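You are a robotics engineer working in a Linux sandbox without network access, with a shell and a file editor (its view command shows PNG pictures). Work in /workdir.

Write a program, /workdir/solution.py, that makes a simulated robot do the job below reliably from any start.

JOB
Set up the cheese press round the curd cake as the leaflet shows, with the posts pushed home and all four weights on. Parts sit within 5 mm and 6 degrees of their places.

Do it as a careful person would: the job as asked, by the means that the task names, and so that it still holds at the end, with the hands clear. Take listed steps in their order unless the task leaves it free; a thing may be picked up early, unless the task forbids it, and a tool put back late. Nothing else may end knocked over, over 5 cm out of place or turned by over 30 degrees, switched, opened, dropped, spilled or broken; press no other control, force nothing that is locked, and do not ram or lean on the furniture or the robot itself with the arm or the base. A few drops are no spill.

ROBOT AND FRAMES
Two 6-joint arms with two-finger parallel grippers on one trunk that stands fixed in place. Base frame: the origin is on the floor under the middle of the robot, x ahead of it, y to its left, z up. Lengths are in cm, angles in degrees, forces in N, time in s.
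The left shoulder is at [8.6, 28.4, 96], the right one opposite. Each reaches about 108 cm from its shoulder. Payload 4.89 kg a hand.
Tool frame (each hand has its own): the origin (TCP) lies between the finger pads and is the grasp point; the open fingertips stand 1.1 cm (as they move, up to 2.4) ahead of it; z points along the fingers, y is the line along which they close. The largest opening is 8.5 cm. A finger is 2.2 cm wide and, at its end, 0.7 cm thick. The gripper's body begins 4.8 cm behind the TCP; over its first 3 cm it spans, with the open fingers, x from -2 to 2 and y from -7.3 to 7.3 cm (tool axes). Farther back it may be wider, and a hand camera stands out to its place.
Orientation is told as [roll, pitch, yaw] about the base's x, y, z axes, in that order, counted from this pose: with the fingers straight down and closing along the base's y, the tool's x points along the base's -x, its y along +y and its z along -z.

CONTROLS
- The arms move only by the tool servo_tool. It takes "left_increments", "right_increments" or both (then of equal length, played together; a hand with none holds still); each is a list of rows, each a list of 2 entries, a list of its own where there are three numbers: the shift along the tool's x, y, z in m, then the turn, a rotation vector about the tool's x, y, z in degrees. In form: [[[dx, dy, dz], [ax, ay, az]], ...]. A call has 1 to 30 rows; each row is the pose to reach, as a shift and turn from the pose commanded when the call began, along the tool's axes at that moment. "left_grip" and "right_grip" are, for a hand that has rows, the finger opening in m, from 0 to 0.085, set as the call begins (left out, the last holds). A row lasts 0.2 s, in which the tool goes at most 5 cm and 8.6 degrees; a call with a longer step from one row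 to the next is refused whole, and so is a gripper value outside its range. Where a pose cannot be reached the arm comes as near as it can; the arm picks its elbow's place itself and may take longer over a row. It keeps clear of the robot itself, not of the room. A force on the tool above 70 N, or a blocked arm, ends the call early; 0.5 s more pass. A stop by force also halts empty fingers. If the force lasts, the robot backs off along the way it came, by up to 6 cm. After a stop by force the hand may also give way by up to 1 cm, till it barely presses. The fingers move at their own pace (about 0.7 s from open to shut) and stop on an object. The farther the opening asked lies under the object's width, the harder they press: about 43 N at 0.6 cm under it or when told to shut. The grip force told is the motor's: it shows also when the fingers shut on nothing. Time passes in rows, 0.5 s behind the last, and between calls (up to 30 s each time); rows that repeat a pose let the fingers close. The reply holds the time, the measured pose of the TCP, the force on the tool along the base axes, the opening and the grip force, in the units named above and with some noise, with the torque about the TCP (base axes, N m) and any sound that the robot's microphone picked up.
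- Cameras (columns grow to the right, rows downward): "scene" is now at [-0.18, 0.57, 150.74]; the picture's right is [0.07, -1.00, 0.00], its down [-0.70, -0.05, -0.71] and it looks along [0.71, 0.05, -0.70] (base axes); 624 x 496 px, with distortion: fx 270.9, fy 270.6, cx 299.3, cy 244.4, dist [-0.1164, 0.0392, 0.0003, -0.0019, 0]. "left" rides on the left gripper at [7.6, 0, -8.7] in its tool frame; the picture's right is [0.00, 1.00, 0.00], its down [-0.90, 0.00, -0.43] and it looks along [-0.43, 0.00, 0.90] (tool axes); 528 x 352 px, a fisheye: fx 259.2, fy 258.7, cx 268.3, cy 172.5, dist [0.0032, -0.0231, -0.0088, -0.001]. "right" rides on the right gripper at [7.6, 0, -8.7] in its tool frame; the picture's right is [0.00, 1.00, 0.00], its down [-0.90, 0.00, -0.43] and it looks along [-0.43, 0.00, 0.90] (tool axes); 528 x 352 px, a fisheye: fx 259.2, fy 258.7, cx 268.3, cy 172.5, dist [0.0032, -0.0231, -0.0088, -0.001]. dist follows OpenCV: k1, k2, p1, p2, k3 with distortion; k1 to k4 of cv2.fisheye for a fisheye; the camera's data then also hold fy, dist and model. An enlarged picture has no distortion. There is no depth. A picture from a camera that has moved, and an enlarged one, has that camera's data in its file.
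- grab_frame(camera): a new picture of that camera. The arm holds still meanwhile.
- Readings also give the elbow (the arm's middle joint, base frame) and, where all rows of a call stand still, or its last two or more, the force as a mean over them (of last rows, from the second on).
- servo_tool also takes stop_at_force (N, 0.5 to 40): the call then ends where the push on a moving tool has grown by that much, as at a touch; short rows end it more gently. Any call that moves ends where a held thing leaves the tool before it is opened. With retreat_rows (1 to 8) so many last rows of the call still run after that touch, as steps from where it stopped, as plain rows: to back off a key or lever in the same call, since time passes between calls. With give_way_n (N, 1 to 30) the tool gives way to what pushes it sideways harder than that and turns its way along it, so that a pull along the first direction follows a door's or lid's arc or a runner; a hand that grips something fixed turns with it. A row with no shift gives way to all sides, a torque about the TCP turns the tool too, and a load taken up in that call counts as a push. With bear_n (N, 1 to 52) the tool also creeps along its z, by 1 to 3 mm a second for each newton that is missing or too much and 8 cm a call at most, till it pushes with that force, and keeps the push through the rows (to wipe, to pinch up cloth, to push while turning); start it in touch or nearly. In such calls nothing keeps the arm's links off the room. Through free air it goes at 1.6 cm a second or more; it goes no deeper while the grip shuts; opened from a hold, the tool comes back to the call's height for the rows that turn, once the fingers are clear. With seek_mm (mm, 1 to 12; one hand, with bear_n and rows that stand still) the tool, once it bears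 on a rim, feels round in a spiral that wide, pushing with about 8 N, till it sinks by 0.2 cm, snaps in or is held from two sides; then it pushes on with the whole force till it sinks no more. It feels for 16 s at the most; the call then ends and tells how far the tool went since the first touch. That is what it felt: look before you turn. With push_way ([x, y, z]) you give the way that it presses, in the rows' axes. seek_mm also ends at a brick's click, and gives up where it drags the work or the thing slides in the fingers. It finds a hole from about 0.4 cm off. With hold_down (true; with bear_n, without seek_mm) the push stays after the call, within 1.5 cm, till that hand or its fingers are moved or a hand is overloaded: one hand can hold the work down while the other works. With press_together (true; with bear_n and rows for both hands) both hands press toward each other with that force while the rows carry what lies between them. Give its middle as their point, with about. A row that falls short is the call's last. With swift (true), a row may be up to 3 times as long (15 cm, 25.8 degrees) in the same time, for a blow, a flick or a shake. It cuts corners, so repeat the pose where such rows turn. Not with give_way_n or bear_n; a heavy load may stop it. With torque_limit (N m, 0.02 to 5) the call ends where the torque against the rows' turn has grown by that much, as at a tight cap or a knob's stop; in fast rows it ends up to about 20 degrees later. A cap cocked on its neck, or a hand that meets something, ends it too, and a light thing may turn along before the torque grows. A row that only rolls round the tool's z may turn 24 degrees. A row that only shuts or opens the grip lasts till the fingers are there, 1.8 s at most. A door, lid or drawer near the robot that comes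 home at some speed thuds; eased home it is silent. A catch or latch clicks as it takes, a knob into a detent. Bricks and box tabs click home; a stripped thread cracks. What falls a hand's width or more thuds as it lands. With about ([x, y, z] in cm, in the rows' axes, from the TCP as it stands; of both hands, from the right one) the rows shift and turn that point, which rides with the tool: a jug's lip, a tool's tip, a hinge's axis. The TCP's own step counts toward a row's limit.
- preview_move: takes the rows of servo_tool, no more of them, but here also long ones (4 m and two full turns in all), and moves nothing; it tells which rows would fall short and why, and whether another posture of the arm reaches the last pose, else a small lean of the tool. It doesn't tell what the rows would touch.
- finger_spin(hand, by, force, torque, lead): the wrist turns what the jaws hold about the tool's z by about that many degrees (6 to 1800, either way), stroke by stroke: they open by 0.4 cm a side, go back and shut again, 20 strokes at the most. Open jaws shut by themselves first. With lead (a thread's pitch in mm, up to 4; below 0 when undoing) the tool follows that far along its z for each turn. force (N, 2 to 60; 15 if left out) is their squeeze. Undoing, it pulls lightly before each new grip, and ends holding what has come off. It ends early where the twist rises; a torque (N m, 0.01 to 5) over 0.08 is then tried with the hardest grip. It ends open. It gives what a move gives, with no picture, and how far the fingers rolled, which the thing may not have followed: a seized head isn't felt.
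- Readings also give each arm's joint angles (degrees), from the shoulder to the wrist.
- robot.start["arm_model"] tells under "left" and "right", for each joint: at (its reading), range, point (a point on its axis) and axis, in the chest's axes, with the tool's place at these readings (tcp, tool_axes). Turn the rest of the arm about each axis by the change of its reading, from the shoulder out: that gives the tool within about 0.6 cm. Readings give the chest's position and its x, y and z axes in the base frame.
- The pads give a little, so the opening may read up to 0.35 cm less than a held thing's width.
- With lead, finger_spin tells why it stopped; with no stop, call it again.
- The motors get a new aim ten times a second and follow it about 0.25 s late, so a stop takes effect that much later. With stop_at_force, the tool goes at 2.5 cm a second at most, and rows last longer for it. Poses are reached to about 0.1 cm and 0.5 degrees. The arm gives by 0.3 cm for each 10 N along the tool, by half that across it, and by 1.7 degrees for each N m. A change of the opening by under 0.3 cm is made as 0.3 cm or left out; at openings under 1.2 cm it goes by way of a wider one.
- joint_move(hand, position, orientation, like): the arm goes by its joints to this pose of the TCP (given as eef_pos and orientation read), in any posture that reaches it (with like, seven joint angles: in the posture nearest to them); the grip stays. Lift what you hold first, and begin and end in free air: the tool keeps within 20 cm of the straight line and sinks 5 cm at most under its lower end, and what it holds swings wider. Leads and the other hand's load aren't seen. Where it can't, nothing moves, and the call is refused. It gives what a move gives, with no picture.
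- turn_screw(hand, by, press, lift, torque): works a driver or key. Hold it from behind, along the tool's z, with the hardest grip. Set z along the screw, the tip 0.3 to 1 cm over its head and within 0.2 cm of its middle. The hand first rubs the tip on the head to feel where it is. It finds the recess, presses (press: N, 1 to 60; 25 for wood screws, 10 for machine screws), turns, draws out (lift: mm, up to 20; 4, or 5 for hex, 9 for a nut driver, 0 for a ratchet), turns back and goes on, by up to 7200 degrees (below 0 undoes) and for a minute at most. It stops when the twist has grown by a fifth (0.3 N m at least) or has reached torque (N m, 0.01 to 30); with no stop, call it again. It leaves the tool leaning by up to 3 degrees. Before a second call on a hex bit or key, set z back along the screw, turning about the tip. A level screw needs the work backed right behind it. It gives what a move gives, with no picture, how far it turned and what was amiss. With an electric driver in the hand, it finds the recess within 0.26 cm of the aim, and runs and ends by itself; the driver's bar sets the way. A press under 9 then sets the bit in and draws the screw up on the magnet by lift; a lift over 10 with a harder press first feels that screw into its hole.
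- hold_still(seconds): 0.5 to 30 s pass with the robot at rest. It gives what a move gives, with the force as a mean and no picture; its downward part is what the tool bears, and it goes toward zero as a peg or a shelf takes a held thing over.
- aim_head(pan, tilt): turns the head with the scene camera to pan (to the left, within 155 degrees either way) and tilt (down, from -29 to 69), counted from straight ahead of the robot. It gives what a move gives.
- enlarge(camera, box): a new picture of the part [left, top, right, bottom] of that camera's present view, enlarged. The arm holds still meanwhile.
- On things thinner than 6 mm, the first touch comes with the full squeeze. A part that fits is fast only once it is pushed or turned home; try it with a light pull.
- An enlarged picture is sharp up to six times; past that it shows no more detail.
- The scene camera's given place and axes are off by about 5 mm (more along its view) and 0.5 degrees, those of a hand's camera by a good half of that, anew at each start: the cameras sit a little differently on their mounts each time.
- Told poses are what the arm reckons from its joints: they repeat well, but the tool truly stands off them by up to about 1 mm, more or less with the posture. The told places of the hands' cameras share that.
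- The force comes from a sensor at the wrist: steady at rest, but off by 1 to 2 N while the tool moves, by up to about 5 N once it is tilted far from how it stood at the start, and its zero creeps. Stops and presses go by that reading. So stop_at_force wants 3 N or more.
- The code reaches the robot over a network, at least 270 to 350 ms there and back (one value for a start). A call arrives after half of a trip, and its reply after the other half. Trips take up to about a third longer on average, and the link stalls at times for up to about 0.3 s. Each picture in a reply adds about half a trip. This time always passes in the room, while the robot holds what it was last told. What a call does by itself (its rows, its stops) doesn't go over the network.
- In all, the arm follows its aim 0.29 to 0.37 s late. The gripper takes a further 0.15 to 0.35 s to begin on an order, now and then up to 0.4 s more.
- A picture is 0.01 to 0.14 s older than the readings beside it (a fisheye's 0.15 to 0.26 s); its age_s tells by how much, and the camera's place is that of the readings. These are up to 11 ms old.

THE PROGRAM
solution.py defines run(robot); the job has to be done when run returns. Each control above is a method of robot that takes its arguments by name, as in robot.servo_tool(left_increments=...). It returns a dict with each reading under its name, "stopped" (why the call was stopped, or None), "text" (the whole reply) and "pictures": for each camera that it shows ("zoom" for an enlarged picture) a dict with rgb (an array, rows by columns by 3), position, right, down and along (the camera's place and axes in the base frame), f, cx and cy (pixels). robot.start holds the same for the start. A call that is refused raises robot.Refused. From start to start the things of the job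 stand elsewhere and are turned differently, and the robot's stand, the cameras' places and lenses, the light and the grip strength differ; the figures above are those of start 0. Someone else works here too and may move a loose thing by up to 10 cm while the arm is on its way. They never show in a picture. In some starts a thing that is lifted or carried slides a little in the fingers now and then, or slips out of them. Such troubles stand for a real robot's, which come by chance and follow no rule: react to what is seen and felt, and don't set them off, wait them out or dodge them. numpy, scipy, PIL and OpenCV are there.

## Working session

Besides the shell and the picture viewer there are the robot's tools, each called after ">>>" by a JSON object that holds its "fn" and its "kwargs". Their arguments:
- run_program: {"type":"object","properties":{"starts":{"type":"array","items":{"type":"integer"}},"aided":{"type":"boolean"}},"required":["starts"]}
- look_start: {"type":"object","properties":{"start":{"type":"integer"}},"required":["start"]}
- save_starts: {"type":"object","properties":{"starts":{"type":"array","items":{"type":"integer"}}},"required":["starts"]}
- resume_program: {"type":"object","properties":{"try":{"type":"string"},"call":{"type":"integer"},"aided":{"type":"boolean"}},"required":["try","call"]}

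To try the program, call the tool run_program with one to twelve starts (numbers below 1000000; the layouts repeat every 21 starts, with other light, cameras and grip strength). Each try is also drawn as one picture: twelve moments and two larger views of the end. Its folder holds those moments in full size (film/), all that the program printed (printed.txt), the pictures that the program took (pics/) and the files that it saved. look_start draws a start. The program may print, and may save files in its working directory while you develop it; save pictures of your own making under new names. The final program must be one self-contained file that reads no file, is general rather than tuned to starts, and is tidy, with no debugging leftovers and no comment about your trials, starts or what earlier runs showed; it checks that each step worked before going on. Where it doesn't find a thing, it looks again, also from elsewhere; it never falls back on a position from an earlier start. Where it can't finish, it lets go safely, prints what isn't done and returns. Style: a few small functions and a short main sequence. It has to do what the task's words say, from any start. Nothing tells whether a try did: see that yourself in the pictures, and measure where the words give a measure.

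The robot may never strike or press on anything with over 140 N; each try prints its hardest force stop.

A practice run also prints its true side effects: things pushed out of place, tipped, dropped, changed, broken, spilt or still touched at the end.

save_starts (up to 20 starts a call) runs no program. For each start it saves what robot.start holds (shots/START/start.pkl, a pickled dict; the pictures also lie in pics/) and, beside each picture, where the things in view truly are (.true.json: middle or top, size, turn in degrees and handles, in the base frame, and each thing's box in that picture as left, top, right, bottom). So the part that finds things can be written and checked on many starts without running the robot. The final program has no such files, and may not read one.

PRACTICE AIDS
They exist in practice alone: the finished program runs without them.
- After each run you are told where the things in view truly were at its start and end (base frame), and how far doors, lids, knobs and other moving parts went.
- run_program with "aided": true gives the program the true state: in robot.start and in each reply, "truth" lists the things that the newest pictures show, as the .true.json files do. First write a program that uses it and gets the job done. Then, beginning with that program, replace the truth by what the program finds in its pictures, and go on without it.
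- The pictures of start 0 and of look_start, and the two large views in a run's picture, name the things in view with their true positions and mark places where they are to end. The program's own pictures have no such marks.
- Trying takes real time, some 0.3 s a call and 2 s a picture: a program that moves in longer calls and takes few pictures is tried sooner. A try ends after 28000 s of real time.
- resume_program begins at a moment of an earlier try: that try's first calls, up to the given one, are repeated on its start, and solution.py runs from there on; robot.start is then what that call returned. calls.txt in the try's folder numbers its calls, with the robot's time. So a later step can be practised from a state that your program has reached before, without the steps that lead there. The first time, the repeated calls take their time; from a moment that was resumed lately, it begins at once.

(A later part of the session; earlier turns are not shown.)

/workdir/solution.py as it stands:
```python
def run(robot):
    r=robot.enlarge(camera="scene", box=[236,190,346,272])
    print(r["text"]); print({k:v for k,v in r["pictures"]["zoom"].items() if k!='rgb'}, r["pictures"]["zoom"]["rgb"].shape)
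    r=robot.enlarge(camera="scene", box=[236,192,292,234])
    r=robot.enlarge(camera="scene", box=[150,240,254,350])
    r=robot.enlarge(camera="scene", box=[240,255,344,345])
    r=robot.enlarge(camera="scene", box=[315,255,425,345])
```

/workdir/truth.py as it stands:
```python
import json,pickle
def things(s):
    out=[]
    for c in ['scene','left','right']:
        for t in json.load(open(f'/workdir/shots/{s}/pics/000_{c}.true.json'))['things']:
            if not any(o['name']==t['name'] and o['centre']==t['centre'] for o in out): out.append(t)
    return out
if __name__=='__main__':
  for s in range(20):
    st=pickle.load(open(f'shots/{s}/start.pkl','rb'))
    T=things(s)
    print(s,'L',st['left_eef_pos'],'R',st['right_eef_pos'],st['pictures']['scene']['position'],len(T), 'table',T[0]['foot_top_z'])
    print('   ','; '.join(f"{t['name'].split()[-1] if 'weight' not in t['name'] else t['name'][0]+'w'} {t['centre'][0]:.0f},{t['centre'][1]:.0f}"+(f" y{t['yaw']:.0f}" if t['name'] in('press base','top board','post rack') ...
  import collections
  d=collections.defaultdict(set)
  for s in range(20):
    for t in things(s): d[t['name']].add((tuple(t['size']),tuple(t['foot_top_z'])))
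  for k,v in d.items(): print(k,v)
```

View /workdir/pics/m0.png

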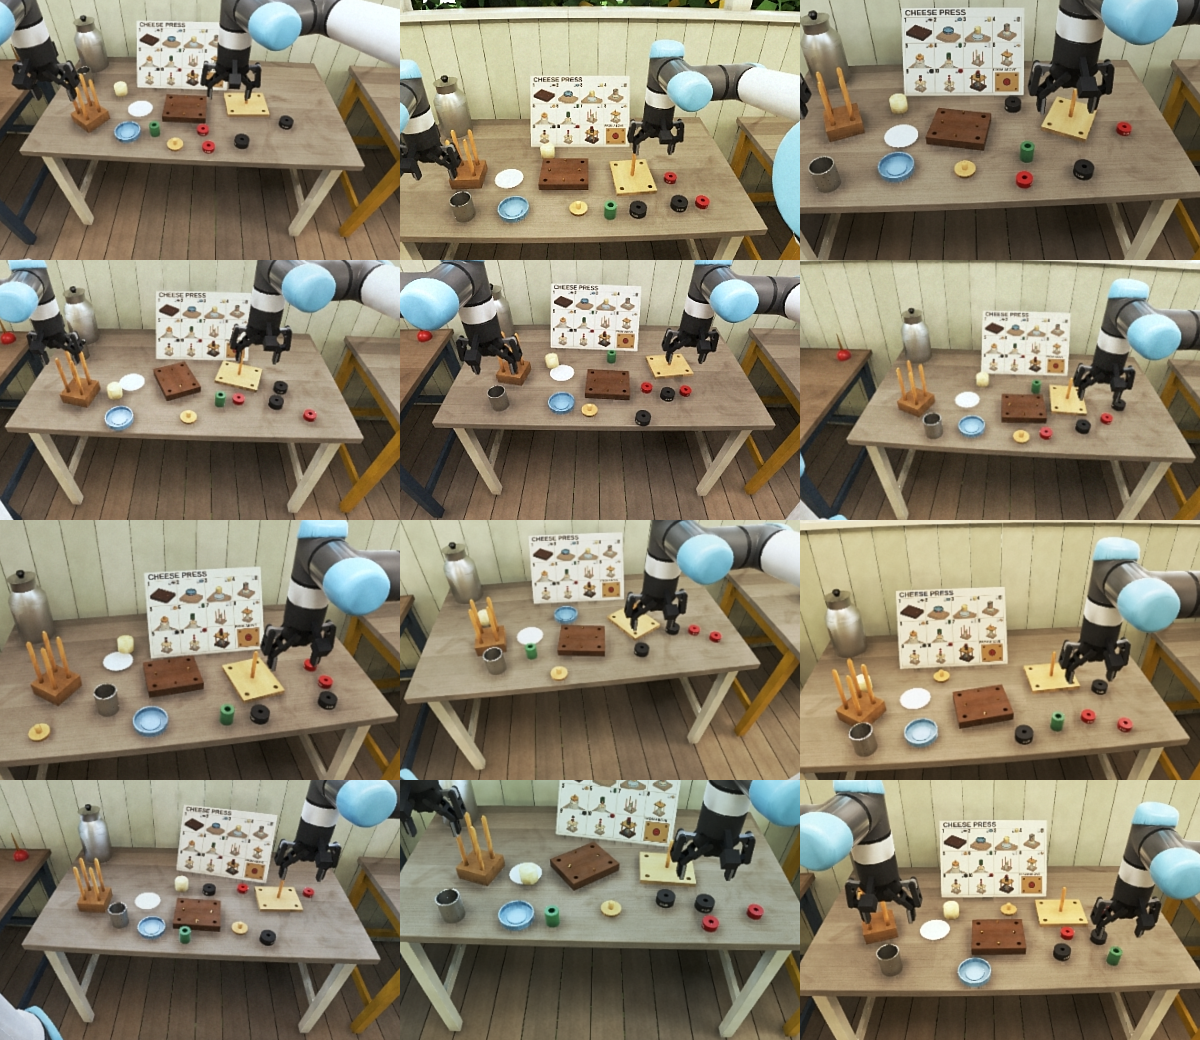

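View /workdir/pics/m1.png

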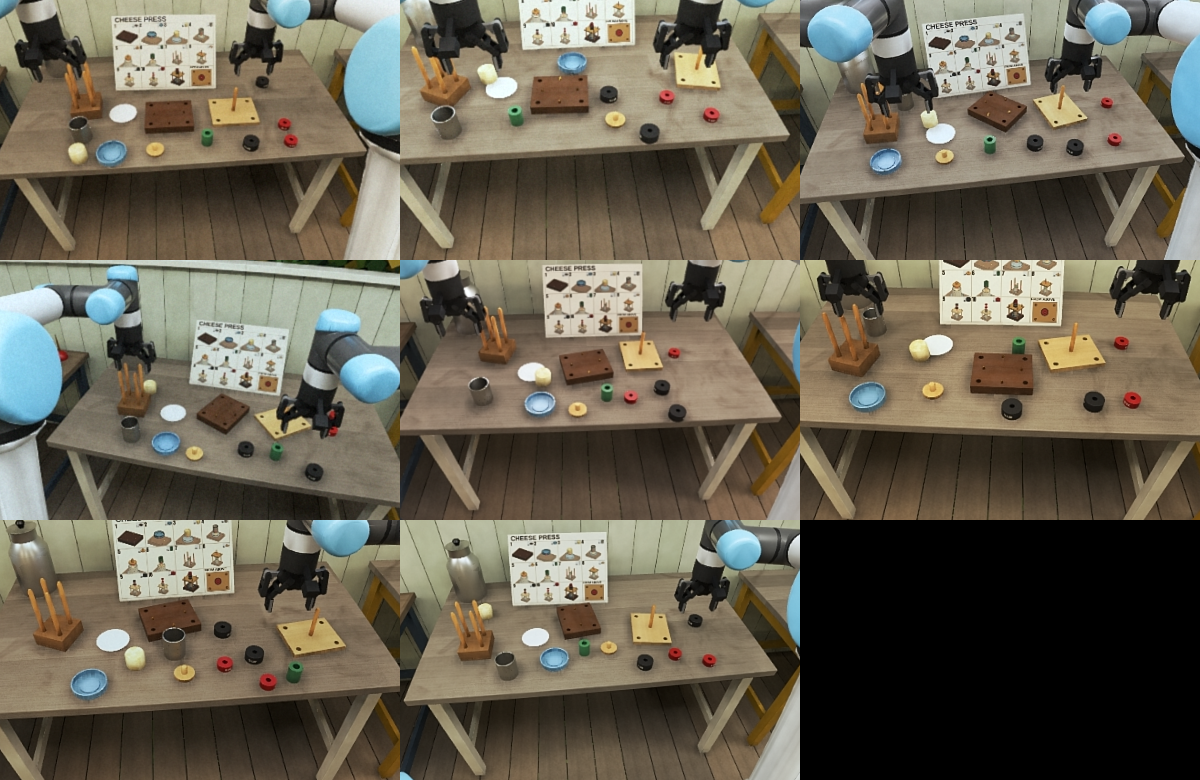

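```bash
cd /workdir; python3 - <<'E'
from truth import things
import numpy as np
for s in range(20):
    T=things(s)
    for t in T:
        if t['name'] in('curd cake','curd saucer') or t['tilt']: print(s,{k:v for k,v in t.items() if k not in('box','size')})
print()
for s in range(20):
    T=things(s)
    out=[]
    for i,a in enumerate(T):
        for b in T[i+1:]:
            if 'post' in a['name'] and 'post' in b['name']: continue
            def d(a,b):
                # gap between footprints
                def pts(t):
                    c=np.array(t['centre'][:2]); 
                    if t['name'] in('press base','top board','post rack'):
                        y=np.radians(t['yaw']);R=np.array([[np.cos(y),-np.sin(y)],[np.sin(y),np.cos(y)]])
                        u=np.linspace(-1,1,30);o=np.ones(30)
                        P=np.vstack([np.c_[u,o],np.c_[u,-o],np.c_[o,u],np.c_[-o,u]])*np.array(t['size'][:2])/2
                        return c+P@R.T
                    a=np.linspace(0,6.283,60);return c+t['size'][0]/2*np.c_[np.cos(a),np.sin(a)]
                return np.linalg.norm(pts(a)[:,None]-pts(b)[None],axis=2).min()
            g=d(a,b)
            if g<4: out.append(f"{a['name']}-{b['name']} {g:.1f}")
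    print(s,out)
E
```

```text
0 {'name': 'curd cake', 'centre': [96.9, 38.0, 76.5], 'yaw': -106.0, 'tilt': 0, 'foot_top_z': [74.0, 79.0]}
1 {'name': 'curd cake', 'centre': [99.6, 13.6, 76.5], 'yaw': 77.0, 'tilt': 0, 'foot_top_z': [74.0, 79.0]}
2 {'name': 'curd cake', 'centre': [99.9, 24.4, 76.5], 'yaw': 12.0, 'tilt': 0, 'foot_top_z': [74.0, 79.0]}
3 {'name': 'curd cake', 'centre': [78.3, 32.1, 76.5], 'yaw': 176.0, 'tilt': 0, 'foot_top_z': [74.0, 79.0]}
4 {'name': 'curd cake', 'centre': [93.6, 17.8, 76.9], 'yaw': -104.0, 'tilt': 10, 'foot_top_z': [73.8, 80.0]}
5 {'name': 'curd cake', 'centre': [103.5, 11.6, 76.5], 'yaw': 19.0, 'tilt': 0, 'foot_top_z': [74.0, 79.0]}
6 {'name': 'curd cake', 'centre': [104.2, 7.5, 76.9], 'yaw': 108.0, 'tilt': 10, 'foot_top_z': [73.7, 80.1]}
7 {'name': 'curd cake', 'centre': [98.2, 31.4, 76.5], 'yaw': -64.0, 'tilt': 0, 'foot_top_z': [74.0, 79.0]}
8 {'name': 'curd cake', 'centre': [92.9, 36.2, 76.5], 'yaw': 48.0, 'tilt': 0, 'foot_top_z': [74.0, 79.0]}
9 {'name': 'curd cake', 'centre': [95.6, 8.6, 76.5], 'yaw': -36.0, 'tilt': 0, 'foot_top_z': [74.0, 79.0]}
10 {'name': 'curd cake', 'centre': [83.4, 20.4, 77.2], 'yaw': -141.0, 'tilt': 0, 'foot_top_z': [74.7, 79.7]}
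11 {'name': 'curd cake', 'centre': [94.4, 11.7, 76.5], 'yaw': -52.0, 'tilt': 0, 'foot_top_z': [74.0, 79.0]}
12 {'name': 'curd cake', 'centre': [64.9, 30.0, 76.5], 'yaw': 99.0, 'tilt': 0, 'foot_top_z': [74.0, 79.0]}
13 {'name': 'curd cake', 'centre': [91.6, 27.3, 76.9], 'yaw': 6.0, 'tilt': 12, 'foot_top_z': [73.7, 80.2]}
14 {'name': 'curd cake', 'centre': [88.8, 11.7, 76.9], 'yaw': -41.0, 'tilt': 10, 'foot_top_z': [73.9, 79.9]}
14 {'name': 'curd saucer', 'centre': [82.8, 7.9, 74.3], 'yaw': -86.0, 'tilt': 0, 'foot_top_z': [74.0, 74.7]}
15 {'name': 'curd cake', 'centre': [98.4, 41.1, 76.5], 'yaw': 4.0, 'tilt': 0, 'foot_top_z': [74.0, 79.0]}
16 {'name': 'curd cake', 'centre': [80.3, 12.2, 76.9], 'yaw': -65.0, 'tilt': 9, 'foot_top_z': [73.9, 79.8]}
16 {'name': 'curd saucer', 'centre': [86.0, 17.0, 74.3], 'yaw': -90.0, 'tilt': 0, 'foot_top_z': [74.0, 74.7]}
17 {'name': 'curd cake', 'centre': [87.1, 26.5, 76.9], 'yaw': 178.0, 'tilt': 10, 'foot_top_z': [73.8, 80.0]}
18 {'name': 'curd cake', 'centre': [75.0, 9.4, 76.5], 'yaw': -52.0, 'tilt': 0, 'foot_top_z': [74.0, 79.0]}
19 {'name': 'curd cake', 'centre': [102.3, 33.4, 76.5], 'yaw': 77.0, 'tilt': 0, 'foot_top_z': [74.0, 79.0]}

0 ['press base-small weight 2.3', 'whey pan-pusher block 3.8']
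1 ['press base-curd cake 2.4', 'large weight-small weight 3.2']
2 []
3 ['pusher block-small weight 3.2', 'large weight-large weight 3.7']
4 ['press base-follower 3.6', 'whey pan-follower 3.4', 'large weight-small weight 3.0', 'large weight-small weight 3.7']
5 ['press base-top board 2.8', 'press base-small weight 3.7']
6 ['top board-large weight 3.8', 'large weight-small weight 3.9']
7 ['top board-large weight 2.5', 'top board-large weight 3.6']
8 []
9 ['press base-whey pan 2.8', 'press base-pusher block 2.8', 'top board-small weight 3.2', 'top board-small weight 3.6']
10 ['whey pan-pusher block 3.6', 'large weight-small weight 2.7']
11 ['press base-whey pan 2.8', 'top board-small weight 2.4']
12 ['whey pan-curd cake 2.9', 'curd cake-cheese mould 3.4', 'small weight-small weight 3.8']
13 ['press base-pusher block 2.9', 'press base-large weight 3.7']
14 ['curd cake-curd saucer 0.1', 'follower-curd saucer 3.7']
15 ['press base-top board 3.4', 'whey pan-follower 3.3', 'curd cake-post rack 3.8']
16 ['whey pan-curd cake 3.7', 'curd cake-curd saucer 0.2', 'pusher block-small weight 4.0']
17 ['press base-pusher block 2.2', 'press base-large weight 3.6']
18 ['press base-cheese mould 3.8', 'cheese mould-follower 3.4', 'pusher block-small weight 3.8']
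19 ['top board-small weight 3.3']
```

```bash
mkdir -p /workdir/dev; cd /workdir; cat > dev/x0.py <<'E'
import numpy as np, pickle, time
from scipy.spatial.transform import Rotation as Rot
R0=np.diag([-1.,1,-1])
def tool_R(o): return Rot.from_euler('xyz',o,degrees=True).as_matrix()@R0
def att(az,tilt,roll=180):
    return Rot.from_euler('ZY',[az,-tilt],degrees=True).as_matrix()@R0@Rot.from_euler('z',roll,degrees=True).as_matrix()
class B:
    def __init__(s,robot): s.r=robot; s.last=robot.start; s.log=[]
    def call(s,name,**kw):
        t=time.time(); r=getattr(s.r,name)(**kw)
        if 'left_eef_pos' in r or 'right_eef_pos' in r: s.last={**s.last,**r}
        s.log.append((name,kw,{k:v for k,v in r.items() if k!='pictures'},r.get('pictures')))
        return r
    def pose(s,h): return np.array(s.last[h+'_eef_pos']),tool_R(s.last[h+'_orientation'])
    def go(s,h,p,R=None,grip=None,step=4.,via=None,**kw):
        p0,Ra=s.pose(h); R=Ra if R is None else R; p=np.array(p,float)
        rv=Rot.from_matrix(Ra.T@R).as_rotvec(degrees=True); d=Ra.T@(p-p0)
        n=int(max(1,np.ceil(np.linalg.norm(d)/step),np.ceil(np.linalg.norm(rv)/8)))
        rows=[[list(d*k/n/100),list(rv*k/n)] for k in range(1,n+1)]
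        a={h+'_increments':rows}
        if grip is not None: a[h+'_grip']=grip/100
        r=s.call('servo_tool',**a,**kw)
        return r
    def save(s): pickle.dump(s.log,open('log.pkl','wb'))
E
cat dev/x0.py > solution.py; cat >> solution.py <<'E'
def run(robot):
    b=B(robot)
    r=b.go('left',[60,30,112]); print(r['text']); print(r.keys(), r['pictures'].keys())
    b.go('right',[60,-25,112])
    r=b.call('preview_move',left_increments=[[[0,0,0],[0,0,100]],[[-0.5,0,0],[0,0,100]]]); print(r)
    # left looks at right gripper from the side
    b.go('right',[60,-15,112],att(0,0,0))
    r=b.go('left',[62,14,112],att(-90,65,0)); print(r['text'])
    r=b.call('grab_frame',camera='left'); print(r['text'],r.keys())
    r=b.call('enlarge',camera='left',box=[130,0,400,230]); print(r['text'],r.keys(), r['pictures']['zoom'].keys())
    r=b.call('grab_frame',camera='scene')
    b.go('right',[60,-15,112],att(-90,0,0))
    r=b.call('enlarge',camera='left',box=[130,0,400,230])
    for g in (5.6,3,1.4):
        r=b.go('right',[60,-15,112],grip=g)
        r=b.call('hold_still',seconds=0.5); print(r['text'])
        r=b.call('enlarge',camera='left',box=[130,0,400,230])
    b.save()
E
```

```text
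(no output)
```

>>> {"fn": "run_program", "kwargs": {"starts": [1], "aided": true}}

```text
start 1: the program ran to its end; ended at 24 s after 19 calls; force stops 0; side effects: none; picture: runs/004_start1/film.png
truly, at the start (base frame, cm): press base middle [87.1, 6.3, 76.0], turned 89.0 degrees; whey pan middle [70.6, 22.5, 75.0], turned 12.0 degrees; curd cake middle [99.6, 13.6, 76.5], turned 77.0 degrees; cheese mould middle [68.9, 38.4, 77.7], turned 103.0 degrees; follower middle [70.8, 1.1, 75.8], turned -93.0 degrees; pusher block middle [68.2, -9.2, 76.5], turned 2.0 degrees; top board middle [85.8, -18.9, 80.1], turned 4.0 degrees; large weight middle [69.1, -18.5, 75.4], turned 57.0 degrees; large weight middle [71.2, -32.9, 75.4], turned -98.0 degrees; small weight middle [71.7, -41.2, 75.0], turned 127.0 degrees; small weight middle [84.3, -33.0, 75.0], turned 57.0 degrees; press post middle [83.4, 44.9, 84.4], turned -88.0 degrees; press post middle [89.4, 45.1, 84.4], turned -88.0 degrees; press post middle [83.6, 38.9, 84.4], turned -88.0 degrees; press post middle [89.6, 39.1, 84.4], turned -88.0 degrees; post rack middle [86.5, 42.0, 76.2], turned -88.0 degrees
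truly, at the end (base frame, cm): press base middle [87.1, 6.3, 76.0], turned 89.0 degrees; whey pan middle [70.6, 22.5, 75.0], turned 12.0 degrees; curd cake middle [99.6, 13.6, 76.5], turned 77.0 degrees; cheese mould middle [68.9, 38.4, 77.7], turned 103.0 degrees; follower middle [70.8, 1.1, 75.8], turned -93.0 degrees; pusher block middle [68.2, -9.2, 76.5], turned 2.0 degrees; top board middle [85.8, -18.9, 80.1], turned 4.0 degrees; large weight middle [69.1, -18.5, 75.4], turned 57.0 degrees; large weight middle [71.2, -32.9, 75.4], turned -98.0 degrees; small weight middle [71.7, -41.2, 75.0], turned 127.0 degrees; small weight middle [84.3, -33.0, 75.0], turned 57.0 degrees; press post middle [83.4, 44.9, 84.4], turned -88.0 degrees; press post middle [89.4, 45.1, 84.4], turned -88.0 degrees; press post middle [83.6, 38.9, 84.4], turned -88.0 degrees; press post middle [89.6, 39.1, 84.4], turned -88.0 degrees
cx and cy of its own', 'truth', 'pictures']) dict_keys(['position', 'right', 'down', 'along', 'f', 'cx', 'cy', 'age_s', 'rgb'])
time_s: 16.9
left_eef_pos: [62.08, 13.98, 112.09]
left_orientation: [-0.1, -65.0, -89.6]
left_ft_force: [-3.5, 0.3, -1.0]
left_mean force: [-3.64, 0.55, -1.29]
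left_torque: [-0.26, -0.23, 0.44]
left_finger_gap: 8.52
left_gripper_force: 0.1
left_joint angles: [-7.6, 10.8, 0.0, 98.2, 93.8, 26.0, -106.9]
left_elbow: [14.01, 42.4, 137.7]
right_eef_pos: [60.0, -15.05, 111.94]
right_orientation: [-0.1, 0.0, -89.8]
right_ft_force: [0.0, -0.6, 0.0]
right_mean force: [-0.05, -0.45, 0.27]
right_torque: [0.08, -0.03, 0.0]
right_finger_gap: 5.64
right_gripper_force: 0.0
right_joint angles: [13.7, 13.2, 0.0, 78.6, 91.7, 90.0, 103.5]
right_elbow: [15.3, -38.99, 137.41]
chest position: [-0.01, -0.0, 96.0]
chest axes: [[1.0, 0.0, 0.0], [0.0, 1.0, 0.0], [0.0, 0.0, 1.0]]
head pan, tilt: [-1.4, 32.5]
time_s: 20.1
left_eef_pos: [62.08, 13.98, 112.09]
left_orientation: [-0.1, -65.0, -89.6]
left_ft_force: [-3.7, 0.7, -1.6]
left_mean force: [-3.67, 0.63, -1.25]
left_torque: [-0.37, -0.24, 0.46]
left_finger_gap: 8.52
left_gripper_force: 0.1
left_joint angles: [-7.6, 10.8, 0.0, 98.2, 93.8, 26.0, -106.9]
left_elbow: [14.01, 42.4, 137.7]
right_eef_pos: [60.0, -14.96, 112.04]
right_orientation: [-0.1, 0.0, -89.8]
right_ft_force: [0.1, -0.4, 0.3]
right_mean force: [0.18, -0.22, 0.12]
right_torque: [0.07, 0.02, 0.0]
right_finger_gap: 3.0
right_gripper_force: 0.1
right_joint angles: [13.8, 13.3, 0.0, 78.3, 91.5, 90.0, 103.6]
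right_elbow: [15.3, -38.99, 137.41]
chest position: [-0.01, -0.0, 96.0]
chest axes: [[1.0, 0.0, 0.0], [0.0, 1.0, 0.0], [0.0, 0.0, 1.0]]
head pan, tilt: [-1.4, 32.5]
time_s: 23.4
left_eef_pos: [62.08, 13.98, 112.09]
left_orientation: [-0.1, -65.0, -89.6]
left_ft_force: [-3.4, 0.7, -1.3]
left_mean force: [-3.64, 0.66, -1.29]
left_torque: [-0.33, -0.22, 0.43]
left_finger_gap: 8.52
left_gripper_force: 0.0
left_joint angles: [-7.6, 10.8, 0.0, 98.2, 93.8, 26.0, -106.9]
left_elbow: [14.01, 42.4, 137.7]
right_eef_pos: [60.0, -14.96, 112.04]
right_orientation: [-0.1, 0.0, -89.8]
right_ft_force: [0.3, -0.3, 0.1]
right_mean force: [0.16, -0.23, 0.1]
right_torque: [0.05, 0.02, 0.0]
right_finger_gap: 1.4
right_gripper_force: 0.0
right_joint angles: [13.8, 13.3, 0.0, 78.3, 91.5, 90.0, 103.6]
right_elbow: [15.3, -38.99, 137.41]
chest position: [-0.01, -0.0, 96.0]
chest axes: [[1.0, 0.0, 0.0], [0.0, 1.0, 0.0], [0.0, 0.0, 1.0]]
head pan, tilt: [-1.4, 32.5]
```

```bash
cd /workdir; d=$(ls -d runs/* | tail -1); ls $d $d/pics; cat $d/calls.txt; cut -c1-400 $d/printed.txt | head -80
```

```text
runs/004_start1:
calls.txt
film
film.png
log.pkl
pics
printed.txt
solution.py

runs/004_start1/pics:
000_left.json
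000_left.png
000_right.json
000_right.png
000_scene.json
000_scene.png
007_left.json
007_left.png
008_zoom.json
008_zoom.png
009_scene.json
009_scene.png
011_zoom.json
011_zoom.png
015_zoom.json
015_zoom.png
018_zoom.json
018_zoom.png
022_zoom.json
022_zoom.png
1 1.6 s servo_tool
2 3.3 s servo_tool
3 3.6 s preview_move
4 5.1 s servo_tool
5 8.9 s servo_tool
6 9.2 s grab_frame
7 9.6 s enlarge
8 10.0 s grab_frame
9 13.5 s servo_tool
10 13.8 s enlarge
11 15.7 s servo_tool
12 16.9 s hold_still
13 17.2 s enlarge
14 18.9 s servo_tool
15 20.1 s hold_still
16 20.4 s enlarge
17 22.1 s servo_tool
18 23.4 s hold_still
19 23.7 s enlarge
time_s: 1.6
left_eef_pos: [59.96, 30.0, 111.96]
left_orientation: [0.2, 0.0, 0.0]
left_ft_force: [0.0, 0.4, -0.9]
left_torque: [-0.08, 0.0, -0.01]
left_finger_gap: 8.52
left_gripper_force: 0.0
left_joint angles: [-1.4, 6.1, 0.0, 86.9, 93.0, 90.2, -1.4]
left_elbow: [10.49, 41.4, 138.28]
right_eef_pos: [66.34, -19.74, 101.91]
right_orientation: [0.0, 0.0, -0.1]
right_ft_force: [0.0, 0.1, 0.2]
right_torque: [-0.02, 0.0, 0.0]
right_finger_gap: 8.52
right_gripper_force: 0.1
right_joint angles: [8.2, 20.6, 0.0, 83.7, 104.3, 90.0, 8.3]
right_elbow: [20.7, -39.2, 135.8]
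left joints allow a turn about the tool's z of: [170.0, -170.0]
chest position: [0.0, -0.0, 96.0]
chest axes: [[1.0, 0.0, -0.0001], [0.0, 1.0, 0.0], [0.0001, 0.0, 1.0]]
head pan, tilt: [-1.4, 32.5]
dict_keys(['stopped', 'text', 'time_s', 'left_eef_pos', 'left_orientation', 'left_ft_force', 'left_torque', 'left_finger_gap', 'left_gripper_force', 'left_joint angles', 'left_elbow', 'right_eef_pos', 'right_orientation', 'right_ft_force', 'right_torque', 'right_finger_gap', 'right_gripper_force', 'right_joint angles', 'right_elbow', "left joints allow a turn about the tool's z of", 'chest positio
{'stopped': None, 'text': 'left hand would fall short: row 2 (row 2: joint 3 at its end (1 is at the shoulder); short by 22.6 cm and 0.0 degrees; no clear posture reaches the last pose from here)', 'left hand would fall short': 'row 2 (row 2: joint 3 at its end (1 is at the shoulder); short by 22.6 cm and 0.0 degrees; no clear posture reaches the last pose from here)', 'truth': [{'name': 'press ba
time_s: 8.9
left_eef_pos: [62.07, 13.98, 112.09]
left_orientation: [0.0, -65.0, -89.8]
left_ft_force: [-3.8, 0.6, -1.3]
left_torque: [-0.32, -0.25, 0.47]
left_finger_gap: 8.52
left_gripper_force: 0.0
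left_joint angles: [-7.6, 10.8, 0.0, 98.2, 93.8, 26.0, -106.9]
left_elbow: [14.01, 42.4, 137.7]
right_eef_pos: [59.99, -14.95, 112.0]
right_orientation: [0.0, 0.0, -0.1]
right_ft_force: [0.2, -0.2, 0.2]
right_torque: [0.04, 0.0, 0.0]
right_finger_gap: 8.52
right_gripper_force: 0.1
right_joint angles: [13.8, 13.2, 0.0, 78.5, 91.7, 90.0, 13.9]
right_elbow: [15.3, -38.99, 137.41]
left joints allow a turn about the tool's z of: [60.0, -280.0]
chest position: [-0.01, -0.0, 96.0]
chest axes: [[1.0, 0.0, 0.0], [0.0, 1.0, 0.0], [0.0, 0.0, 1.0]]
head pan, tilt: [-1.4, 32.5]
taken dict_keys(['stopped', 'text', 'taken', 'truth', 'pictures'])
1.43 times; it has an f, cx and cy of its own dict_keys(['stopped', 'text', '1.43 times; it has an f, cx and cy of its own', 'truth', 'pictures']) dict_keys(['position', 'right', 'down', 'along', 'f', 'cx', 'cy', 'age_s', 'rgb'])
time_s: 16.9
left_eef_pos: [62.08, 13.98, 112.09]
left_orientation: [-0.1, -65.0, -89.6]
left_ft_force: [-3.5, 0.3, -1.0]
left_mean force: [-3.64, 0.55, -1.29]
left_torque: [-0.26, -0.23, 0.44]
left_finger_gap: 8.52
left_gripper_force: 0.1
left_joint angles: [-7.6, 10.8, 0.0, 98.2, 93.8, 26.0, -106.9]
left_elbow: [14.01, 42.4, 137.7]
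right_eef_pos: [60.0, -15.05, 111.94]
right_orientation: [-0.1, 0.0, -89.8]
right_ft_force: [0.0, -0.6, 0.0]
right_mean force: [-0.05, -0.45, 0.27]
right_torque: [0.08, -0.03, 0.0]
right_finger_gap: 5.64
right_gripper_force: 0.0
right_joint angles: [13.7, 13.2, 0.0, 78.6, 91.7, 90.0, 103.5]
right_elbow: [15.3, -38.99, 137.41]
chest position: [-0.01, -0.0, 96.0]
chest axes: [[1.0, 0.0, 0.0], [0.0, 1.0, 0.0], [0.0, 0.0, 1.0]]
head pan, tilt: [-1.4, 32.5]
time_s: 20.1
left_eef_pos: [62.08, 13.98, 112.09]
left_orientation: [-0.1, -65.0, -89.6]
left_ft_force: [-3.7, 0.7, -1.6]
left_mean force: [-3.67, 0.63, -1.25]
left_torque: [-0.37, -0.24, 0.46]
left_finger_gap: 8.52
left_gripper_force: 0.1
left_joint angles: [-7.6, 10.8, 0.0, 98.2, 93.8, 26.0, -106.9]
left_elbow: [14.01, 42.4, 137.7]
right_eef_pos: [60.0, -14.96, 112.04]
right_orientation: [-0.1, 0.0, -89.8]
```

```bash
cd /workdir; cat > dev/mont.py <<'E'
import sys,numpy as np
from PIL import Image
def mont(files,out,cols=2,w=None):
    ims=[Image.open(f).convert('RGB') if isinstance(f,str) else Image.fromarray(f) for f in files]
    if w: ims=[i.resize((w,int(i.height*w/i.width)),Image.LANCZOS) for i in ims]
    W=max(i.width for i in ims);H=max(i.height for i in ims);rows=-(-len(ims)//cols)
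    M=Image.new('RGB',(W*cols,H*rows))
    for k,i in enumerate(ims): M.paste(i,((k%cols)*W,(k//cols)*H))
    M.save(out)
if __name__=='__main__': mont(sys.argv[3:],sys.argv[1],int(sys.argv[2]))
E
p=runs/004_start1/pics; python3 dev/mont.py pics/a.png 3 $p/007_left.png $p/008_zoom.png $p/011_zoom.png $p/015_zoom.png $p/018_zoom.png $p/022_zoom.png; cat $p/008_zoom.json $p/007_left.json
```

```text
{"position": [61.97, 25.19, 108.84], "right": [1.0, 0.005, -0.0009], "down": [0.0008, 0.0085, 1.0], "along": [0.005, -1.0, 0.0085], "f": 370.6, "cx": 272.4, "cy": 387.6, "age_s": 0.248}{"position": [61.97, 25.18, 108.84], "right": [1.0, 0.0047, -0.0006], "down": [0.0006, 0.0087, 1.0], "along": [0.0047, -1.0, 0.0087], "f": 259.2, "cx": 268.3, "cy": 172.5, "fy": 258.7, "dist": [0.0032, -0.0231, -0.0088, -0.001], "model": "fisheye", "age_s": 0.219}
```

View /workdir/pics/a.png

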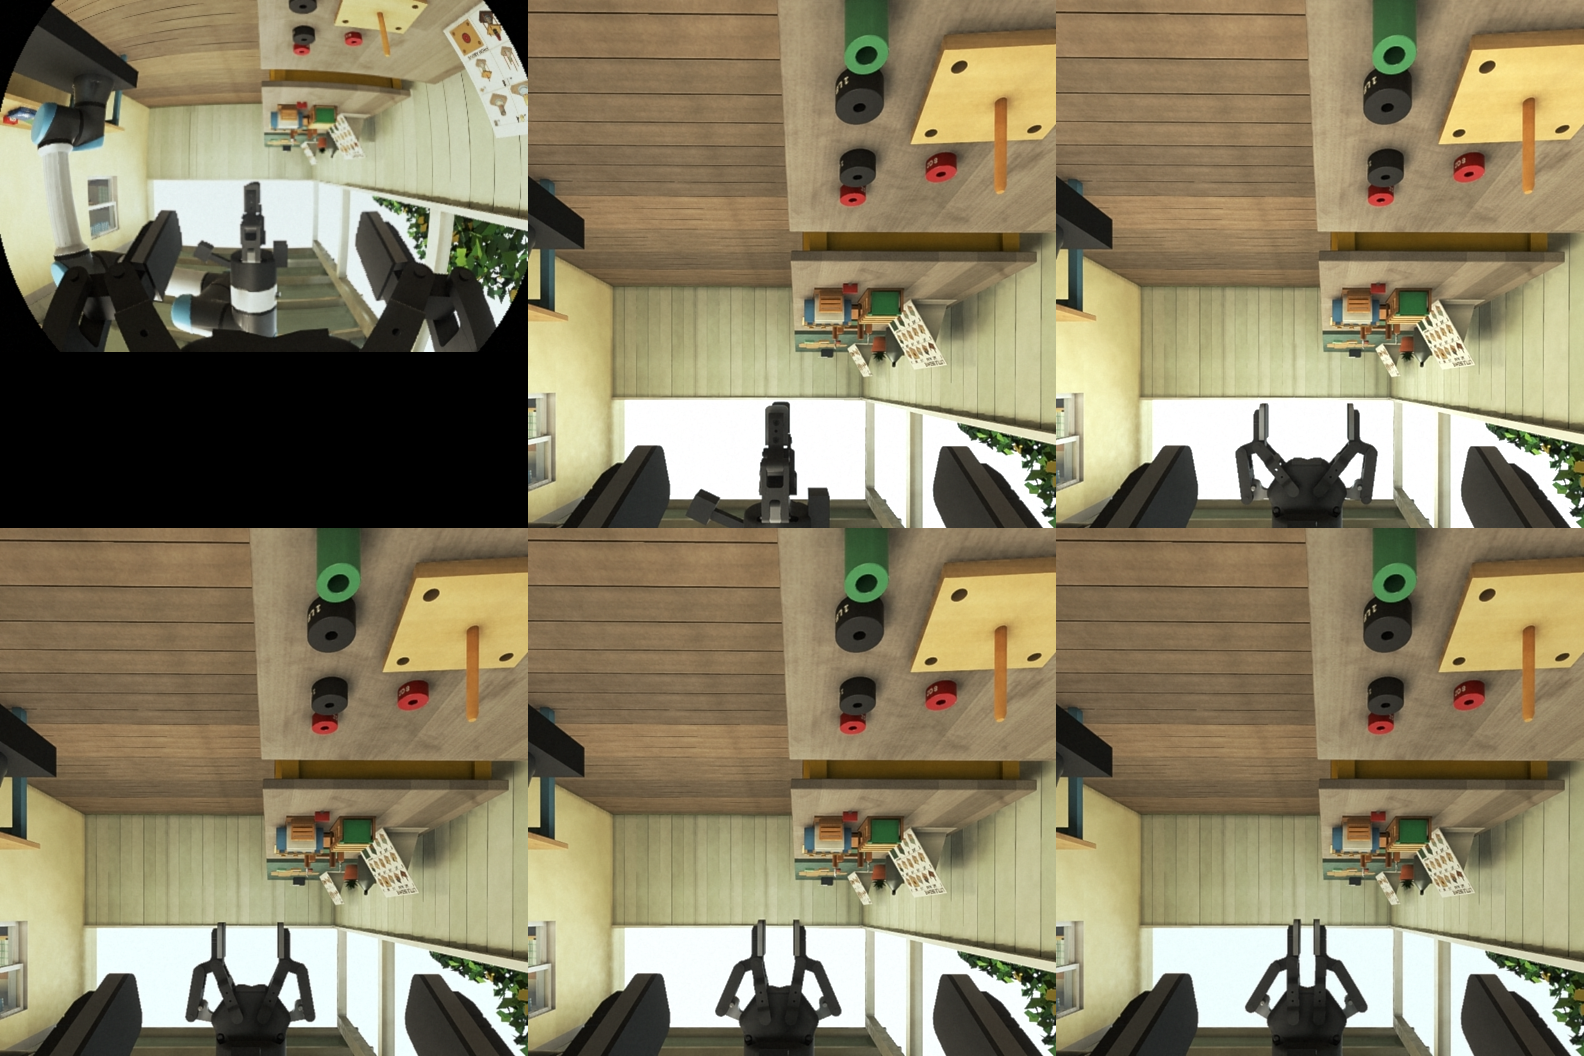

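```bash
cd /workdir; cat > dev/x1.py <<'E'
import cv2
def project(c,P):
    P=np.asarray(P,float); q=(P-c['position'])@np.array([c['right'],c['down'],c['along']]).T
    x,y=q[...,0]/q[...,2],q[...,1]/q[...,2]
    m=c.get('model')
    if m=='fisheye':
        r=np.hypot(q[...,0],q[...,1])+1e-9; t=np.arctan2(r,q[...,2]); k=c['dist']
        s=t*(1+k[0]*t**2+k[1]*t**4+k[2]*t**6+k[3]*t**8)/r; x,y=q[...,0]*s,q[...,1]*s
    elif m=='radial':
        k1,k2,p1,p2,k3=c['dist']; r2=x*x+y*y; s=1+k1*r2+k2*r2*r2+k3*r2**3
        x,y=x*s+2*p1*x*y+p2*(r2+2*x*x),y*s+p1*(r2+2*y*y)+2*p2*x*y
    return np.stack([c['f']*x+c['cx'],c.get('fy',c['f'])*y+c['cy']],-1)
def zoom(b,cam,c,P,rad):
    P=np.array(P,float); g=np.array([[i,j,k] for i in(-1,1) for j in(-1,1) for k in(-1,1)])*np.array(rad)+P
    uv=project(c,g); H,W=c['rgb'].shape[:2]
    box=[int(max(0,uv[:,0].min())),int(max(0,uv[:,1].min())),int(min(W,uv[:,0].max())),int(min(H,uv[:,1].max()))]
    try: return b.call('enlarge',camera=cam,box=box)['pictures']['zoom']
    except b.r.Refused as e: print('refused',box,e)
E
cat dev/x0.py dev/x1.py > solution.py; cat >> solution.py <<'E'
def run(robot):
    b=B(robot)
    T={}
    for t in robot.start['truth']: T.setdefault(t['name'],[]).append(t)
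    b.go('left',[60,30,115])
    b.go('right',[60,-18,100],att(0,0,0))
    b.go('left',[62,14,112],att(-90,65,0))
    c=b.call('grab_frame',camera='left')['pictures']['left']
    zoom(b,'left',c,[60,-18,107],[10,0,10])
    b.go('right',[60,-18,100],att(-90,0,0))
    zoom(b,'left',c,[60,-18,107],[10,0,10])
    for g in (5.6,1.4):
        b.go('right',[60,-18,100],grip=g); b.call('hold_still',seconds=0.5)
        zoom(b,'left',c,[60,-18,107],[10,0,10])
    b.go('right',[55,-30,112],att(0,0,0),grip=8.5)
    b.go('left',[60,25,112],att(0,0,0))
    for hand,p,names in [('left',[70,24,100],['press base','whey pan','cheese mould','post rack','follower']),('left',[83,20,104],['press base','whey pan','cheese mould','post rack','curd cake']),
                         ('right',[62,-12,96],['press base','follower','pusher block','large weight','top board']),('right',[80,-15,98],['press base','follower','pusher block','large weight','top board','small weight'])]:
        if hand=='right': b.go('left',[55,40,112])
        b.go(hand,p,att(0,0,0)); b.go(hand,p,att(0,0,0))
        c=b.call('grab_frame',camera=hand)['pictures'][hand]
        for n in names:
            t=T[n][-1 if n=='small weight' else 0]; s=np.array(t['size'])/2+0.3; ce=np.array(t['centre'])
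            if n=='post rack': s[2]=10; ce[2]=84
            s[:2]=max(s[:2])
            zoom(b,hand,c,ce,s)
    b.go('right',[50,-45,112]); b.go('left',[45,55,112])
    c=b.call('grab_frame',camera='scene')['pictures']['scene']
    for n in ['press base','whey pan','cheese mould','post rack','follower','pusher block','large weight','top board','small weight','curd cake']:
        t=T[n][0]; s=np.array(t['size'])/2+0.3; ce=np.array(t['centre'])
        if n=='post rack': s[2]=10; ce[2]=84
        s[:2]=max(s[:2])
        zoom(b,'scene',c,ce,s)
    zoom(b,'scene',c,[112,35,90],[3,40,20])
    b.save()
E
```

```text
(no output)
```

>>> {"fn": "run_program", "kwargs": {"starts": [1], "aided": true}}

```text
start 1: the program ran to its end; ended at 63 s after 64 calls; force stops 0; side effects: none; picture: runs/005_start1/film.png
truly, at the start (base frame, cm): press base middle [87.1, 6.3, 76.0], turned 89.0 degrees; whey pan middle [70.6, 22.5, 75.0], turned 12.0 degrees; curd cake middle [99.6, 13.6, 76.5], turned 77.0 degrees; cheese mould middle [68.9, 38.4, 77.7], turned 103.0 degrees; follower middle [70.8, 1.1, 75.8], turned -93.0 degrees; pusher block middle [68.2, -9.2, 76.5], turned 2.0 degrees; top board middle [85.8, -18.9, 80.1], turned 4.0 degrees; large weight middle [69.1, -18.5, 75.4], turned 57.0 degrees; large weight middle [71.2, -32.9, 75.4], turned -98.0 degrees; small weight middle [71.7, -41.2, 75.0], turned 127.0 degrees; small weight middle [84.3, -33.0, 75.0], turned 57.0 degrees; press post middle [83.4, 44.9, 84.4], turned -88.0 degrees; press post middle [89.4, 45.1, 84.4], turned -88.0 degrees; press post middle [83.6, 38.9, 84.4], turned -88.0 degrees; press post middle [89.6, 39.1, 84.4], turned -88.0 degrees; post rack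 middle [86.5, 42.0, 76.2], turned -88.0 degrees
truly, at the end (base frame, cm): press base middle [87.1, 6.3, 76.0], turned 89.0 degrees; whey pan middle [70.6, 22.5, 75.0], turned 12.0 degrees; curd cake middle [99.6, 13.6, 76.5], turned 77.0 degrees; cheese mould middle [68.9, 38.4, 77.7], turned 103.0 degrees; follower middle [70.8, 1.1, 75.8], turned -93.0 degrees; pusher block middle [68.2, -9.2, 76.5], turned 2.0 degrees; top board middle [85.8, -18.9, 80.1], turned 4.0 degrees; large weight middle [69.1, -18.5, 75.4], turned 57.0 degrees; large weight middle [71.2, -32.9, 75.4], turned -98.0 degrees; small weight middle [71.7, -41.2, 75.0], turned 127.0 degrees; small weight middle [84.3, -33.0, 75.0], turned 57.0 degrees; press post middle [83.4, 44.9, 84.4], turned -88.0 degrees; press post middle [89.4, 45.1, 84.4], turned -88.0 degrees; press post middle [83.6, 38.9, 84.4], turned -88.0 degrees; press post middle [89.6, 39.1, 84.4], turned -88.0 degrees
```

```bash
cd /workdir; d=$(ls -d runs/* | tail -1); ls $d/pics | grep png | tr '\n' ' '; p=$d/pics; python3 dev/mont.py pics/a.png 2 $(ls $p/*zoom.png | head -4)
```

```text
000_left.png 000_right.png 000_scene.png 005_left.png 006_zoom.png 008_zoom.png 012_zoom.png 015_zoom.png 022_left.png 023_zoom.png 024_zoom.png 025_zoom.png 026_zoom.png 027_zoom.png 031_left.png 032_zoom.png 033_zoom.png 034_zoom.png 035_zoom.png 036_zoom.png 041_right.png 042_zoom.png 043_zoom.png 044_zoom.png 046_zoom.png 047_zoom.png 052_right.png 053_zoom.png 054_zoom.png 055_zoom.png 056_zoom.png 057_zoom.png 058_zoom.png 062_scene.png 063_zoom.png 064_zoom.png 065_zoom.png 066_zoom.png 067_zoom.png 068_zoom.png 069_zoom.png 070_zoom.png 071_zoom.png 072_zoom.png 073_zoom.png 
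```

View /workdir/pics/a.png

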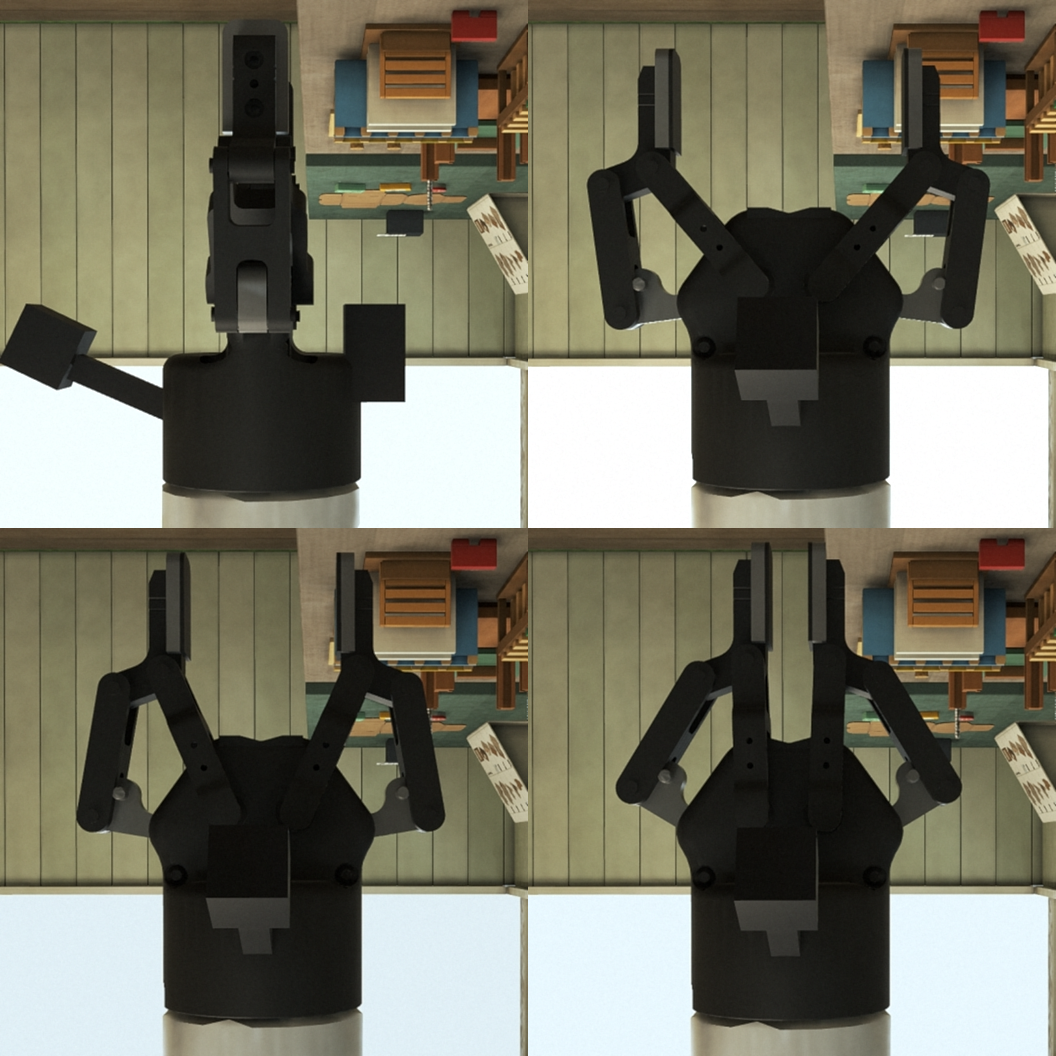

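```bash
cd /workdir; p=runs/005_start1/pics; python3 dev/mont.py pics/a.png 3 $p/0{23,24,25,33,34,36}_zoom.png;  python3 dev/mont.py pics/b.png 3 $p/0{43,44,46,57,54,35}_zoom.png; python3 dev/mont.py pics/c.png 3 $p/0{63,64,65,66,70,73}_zoom.png
```

```text
(no output)
```

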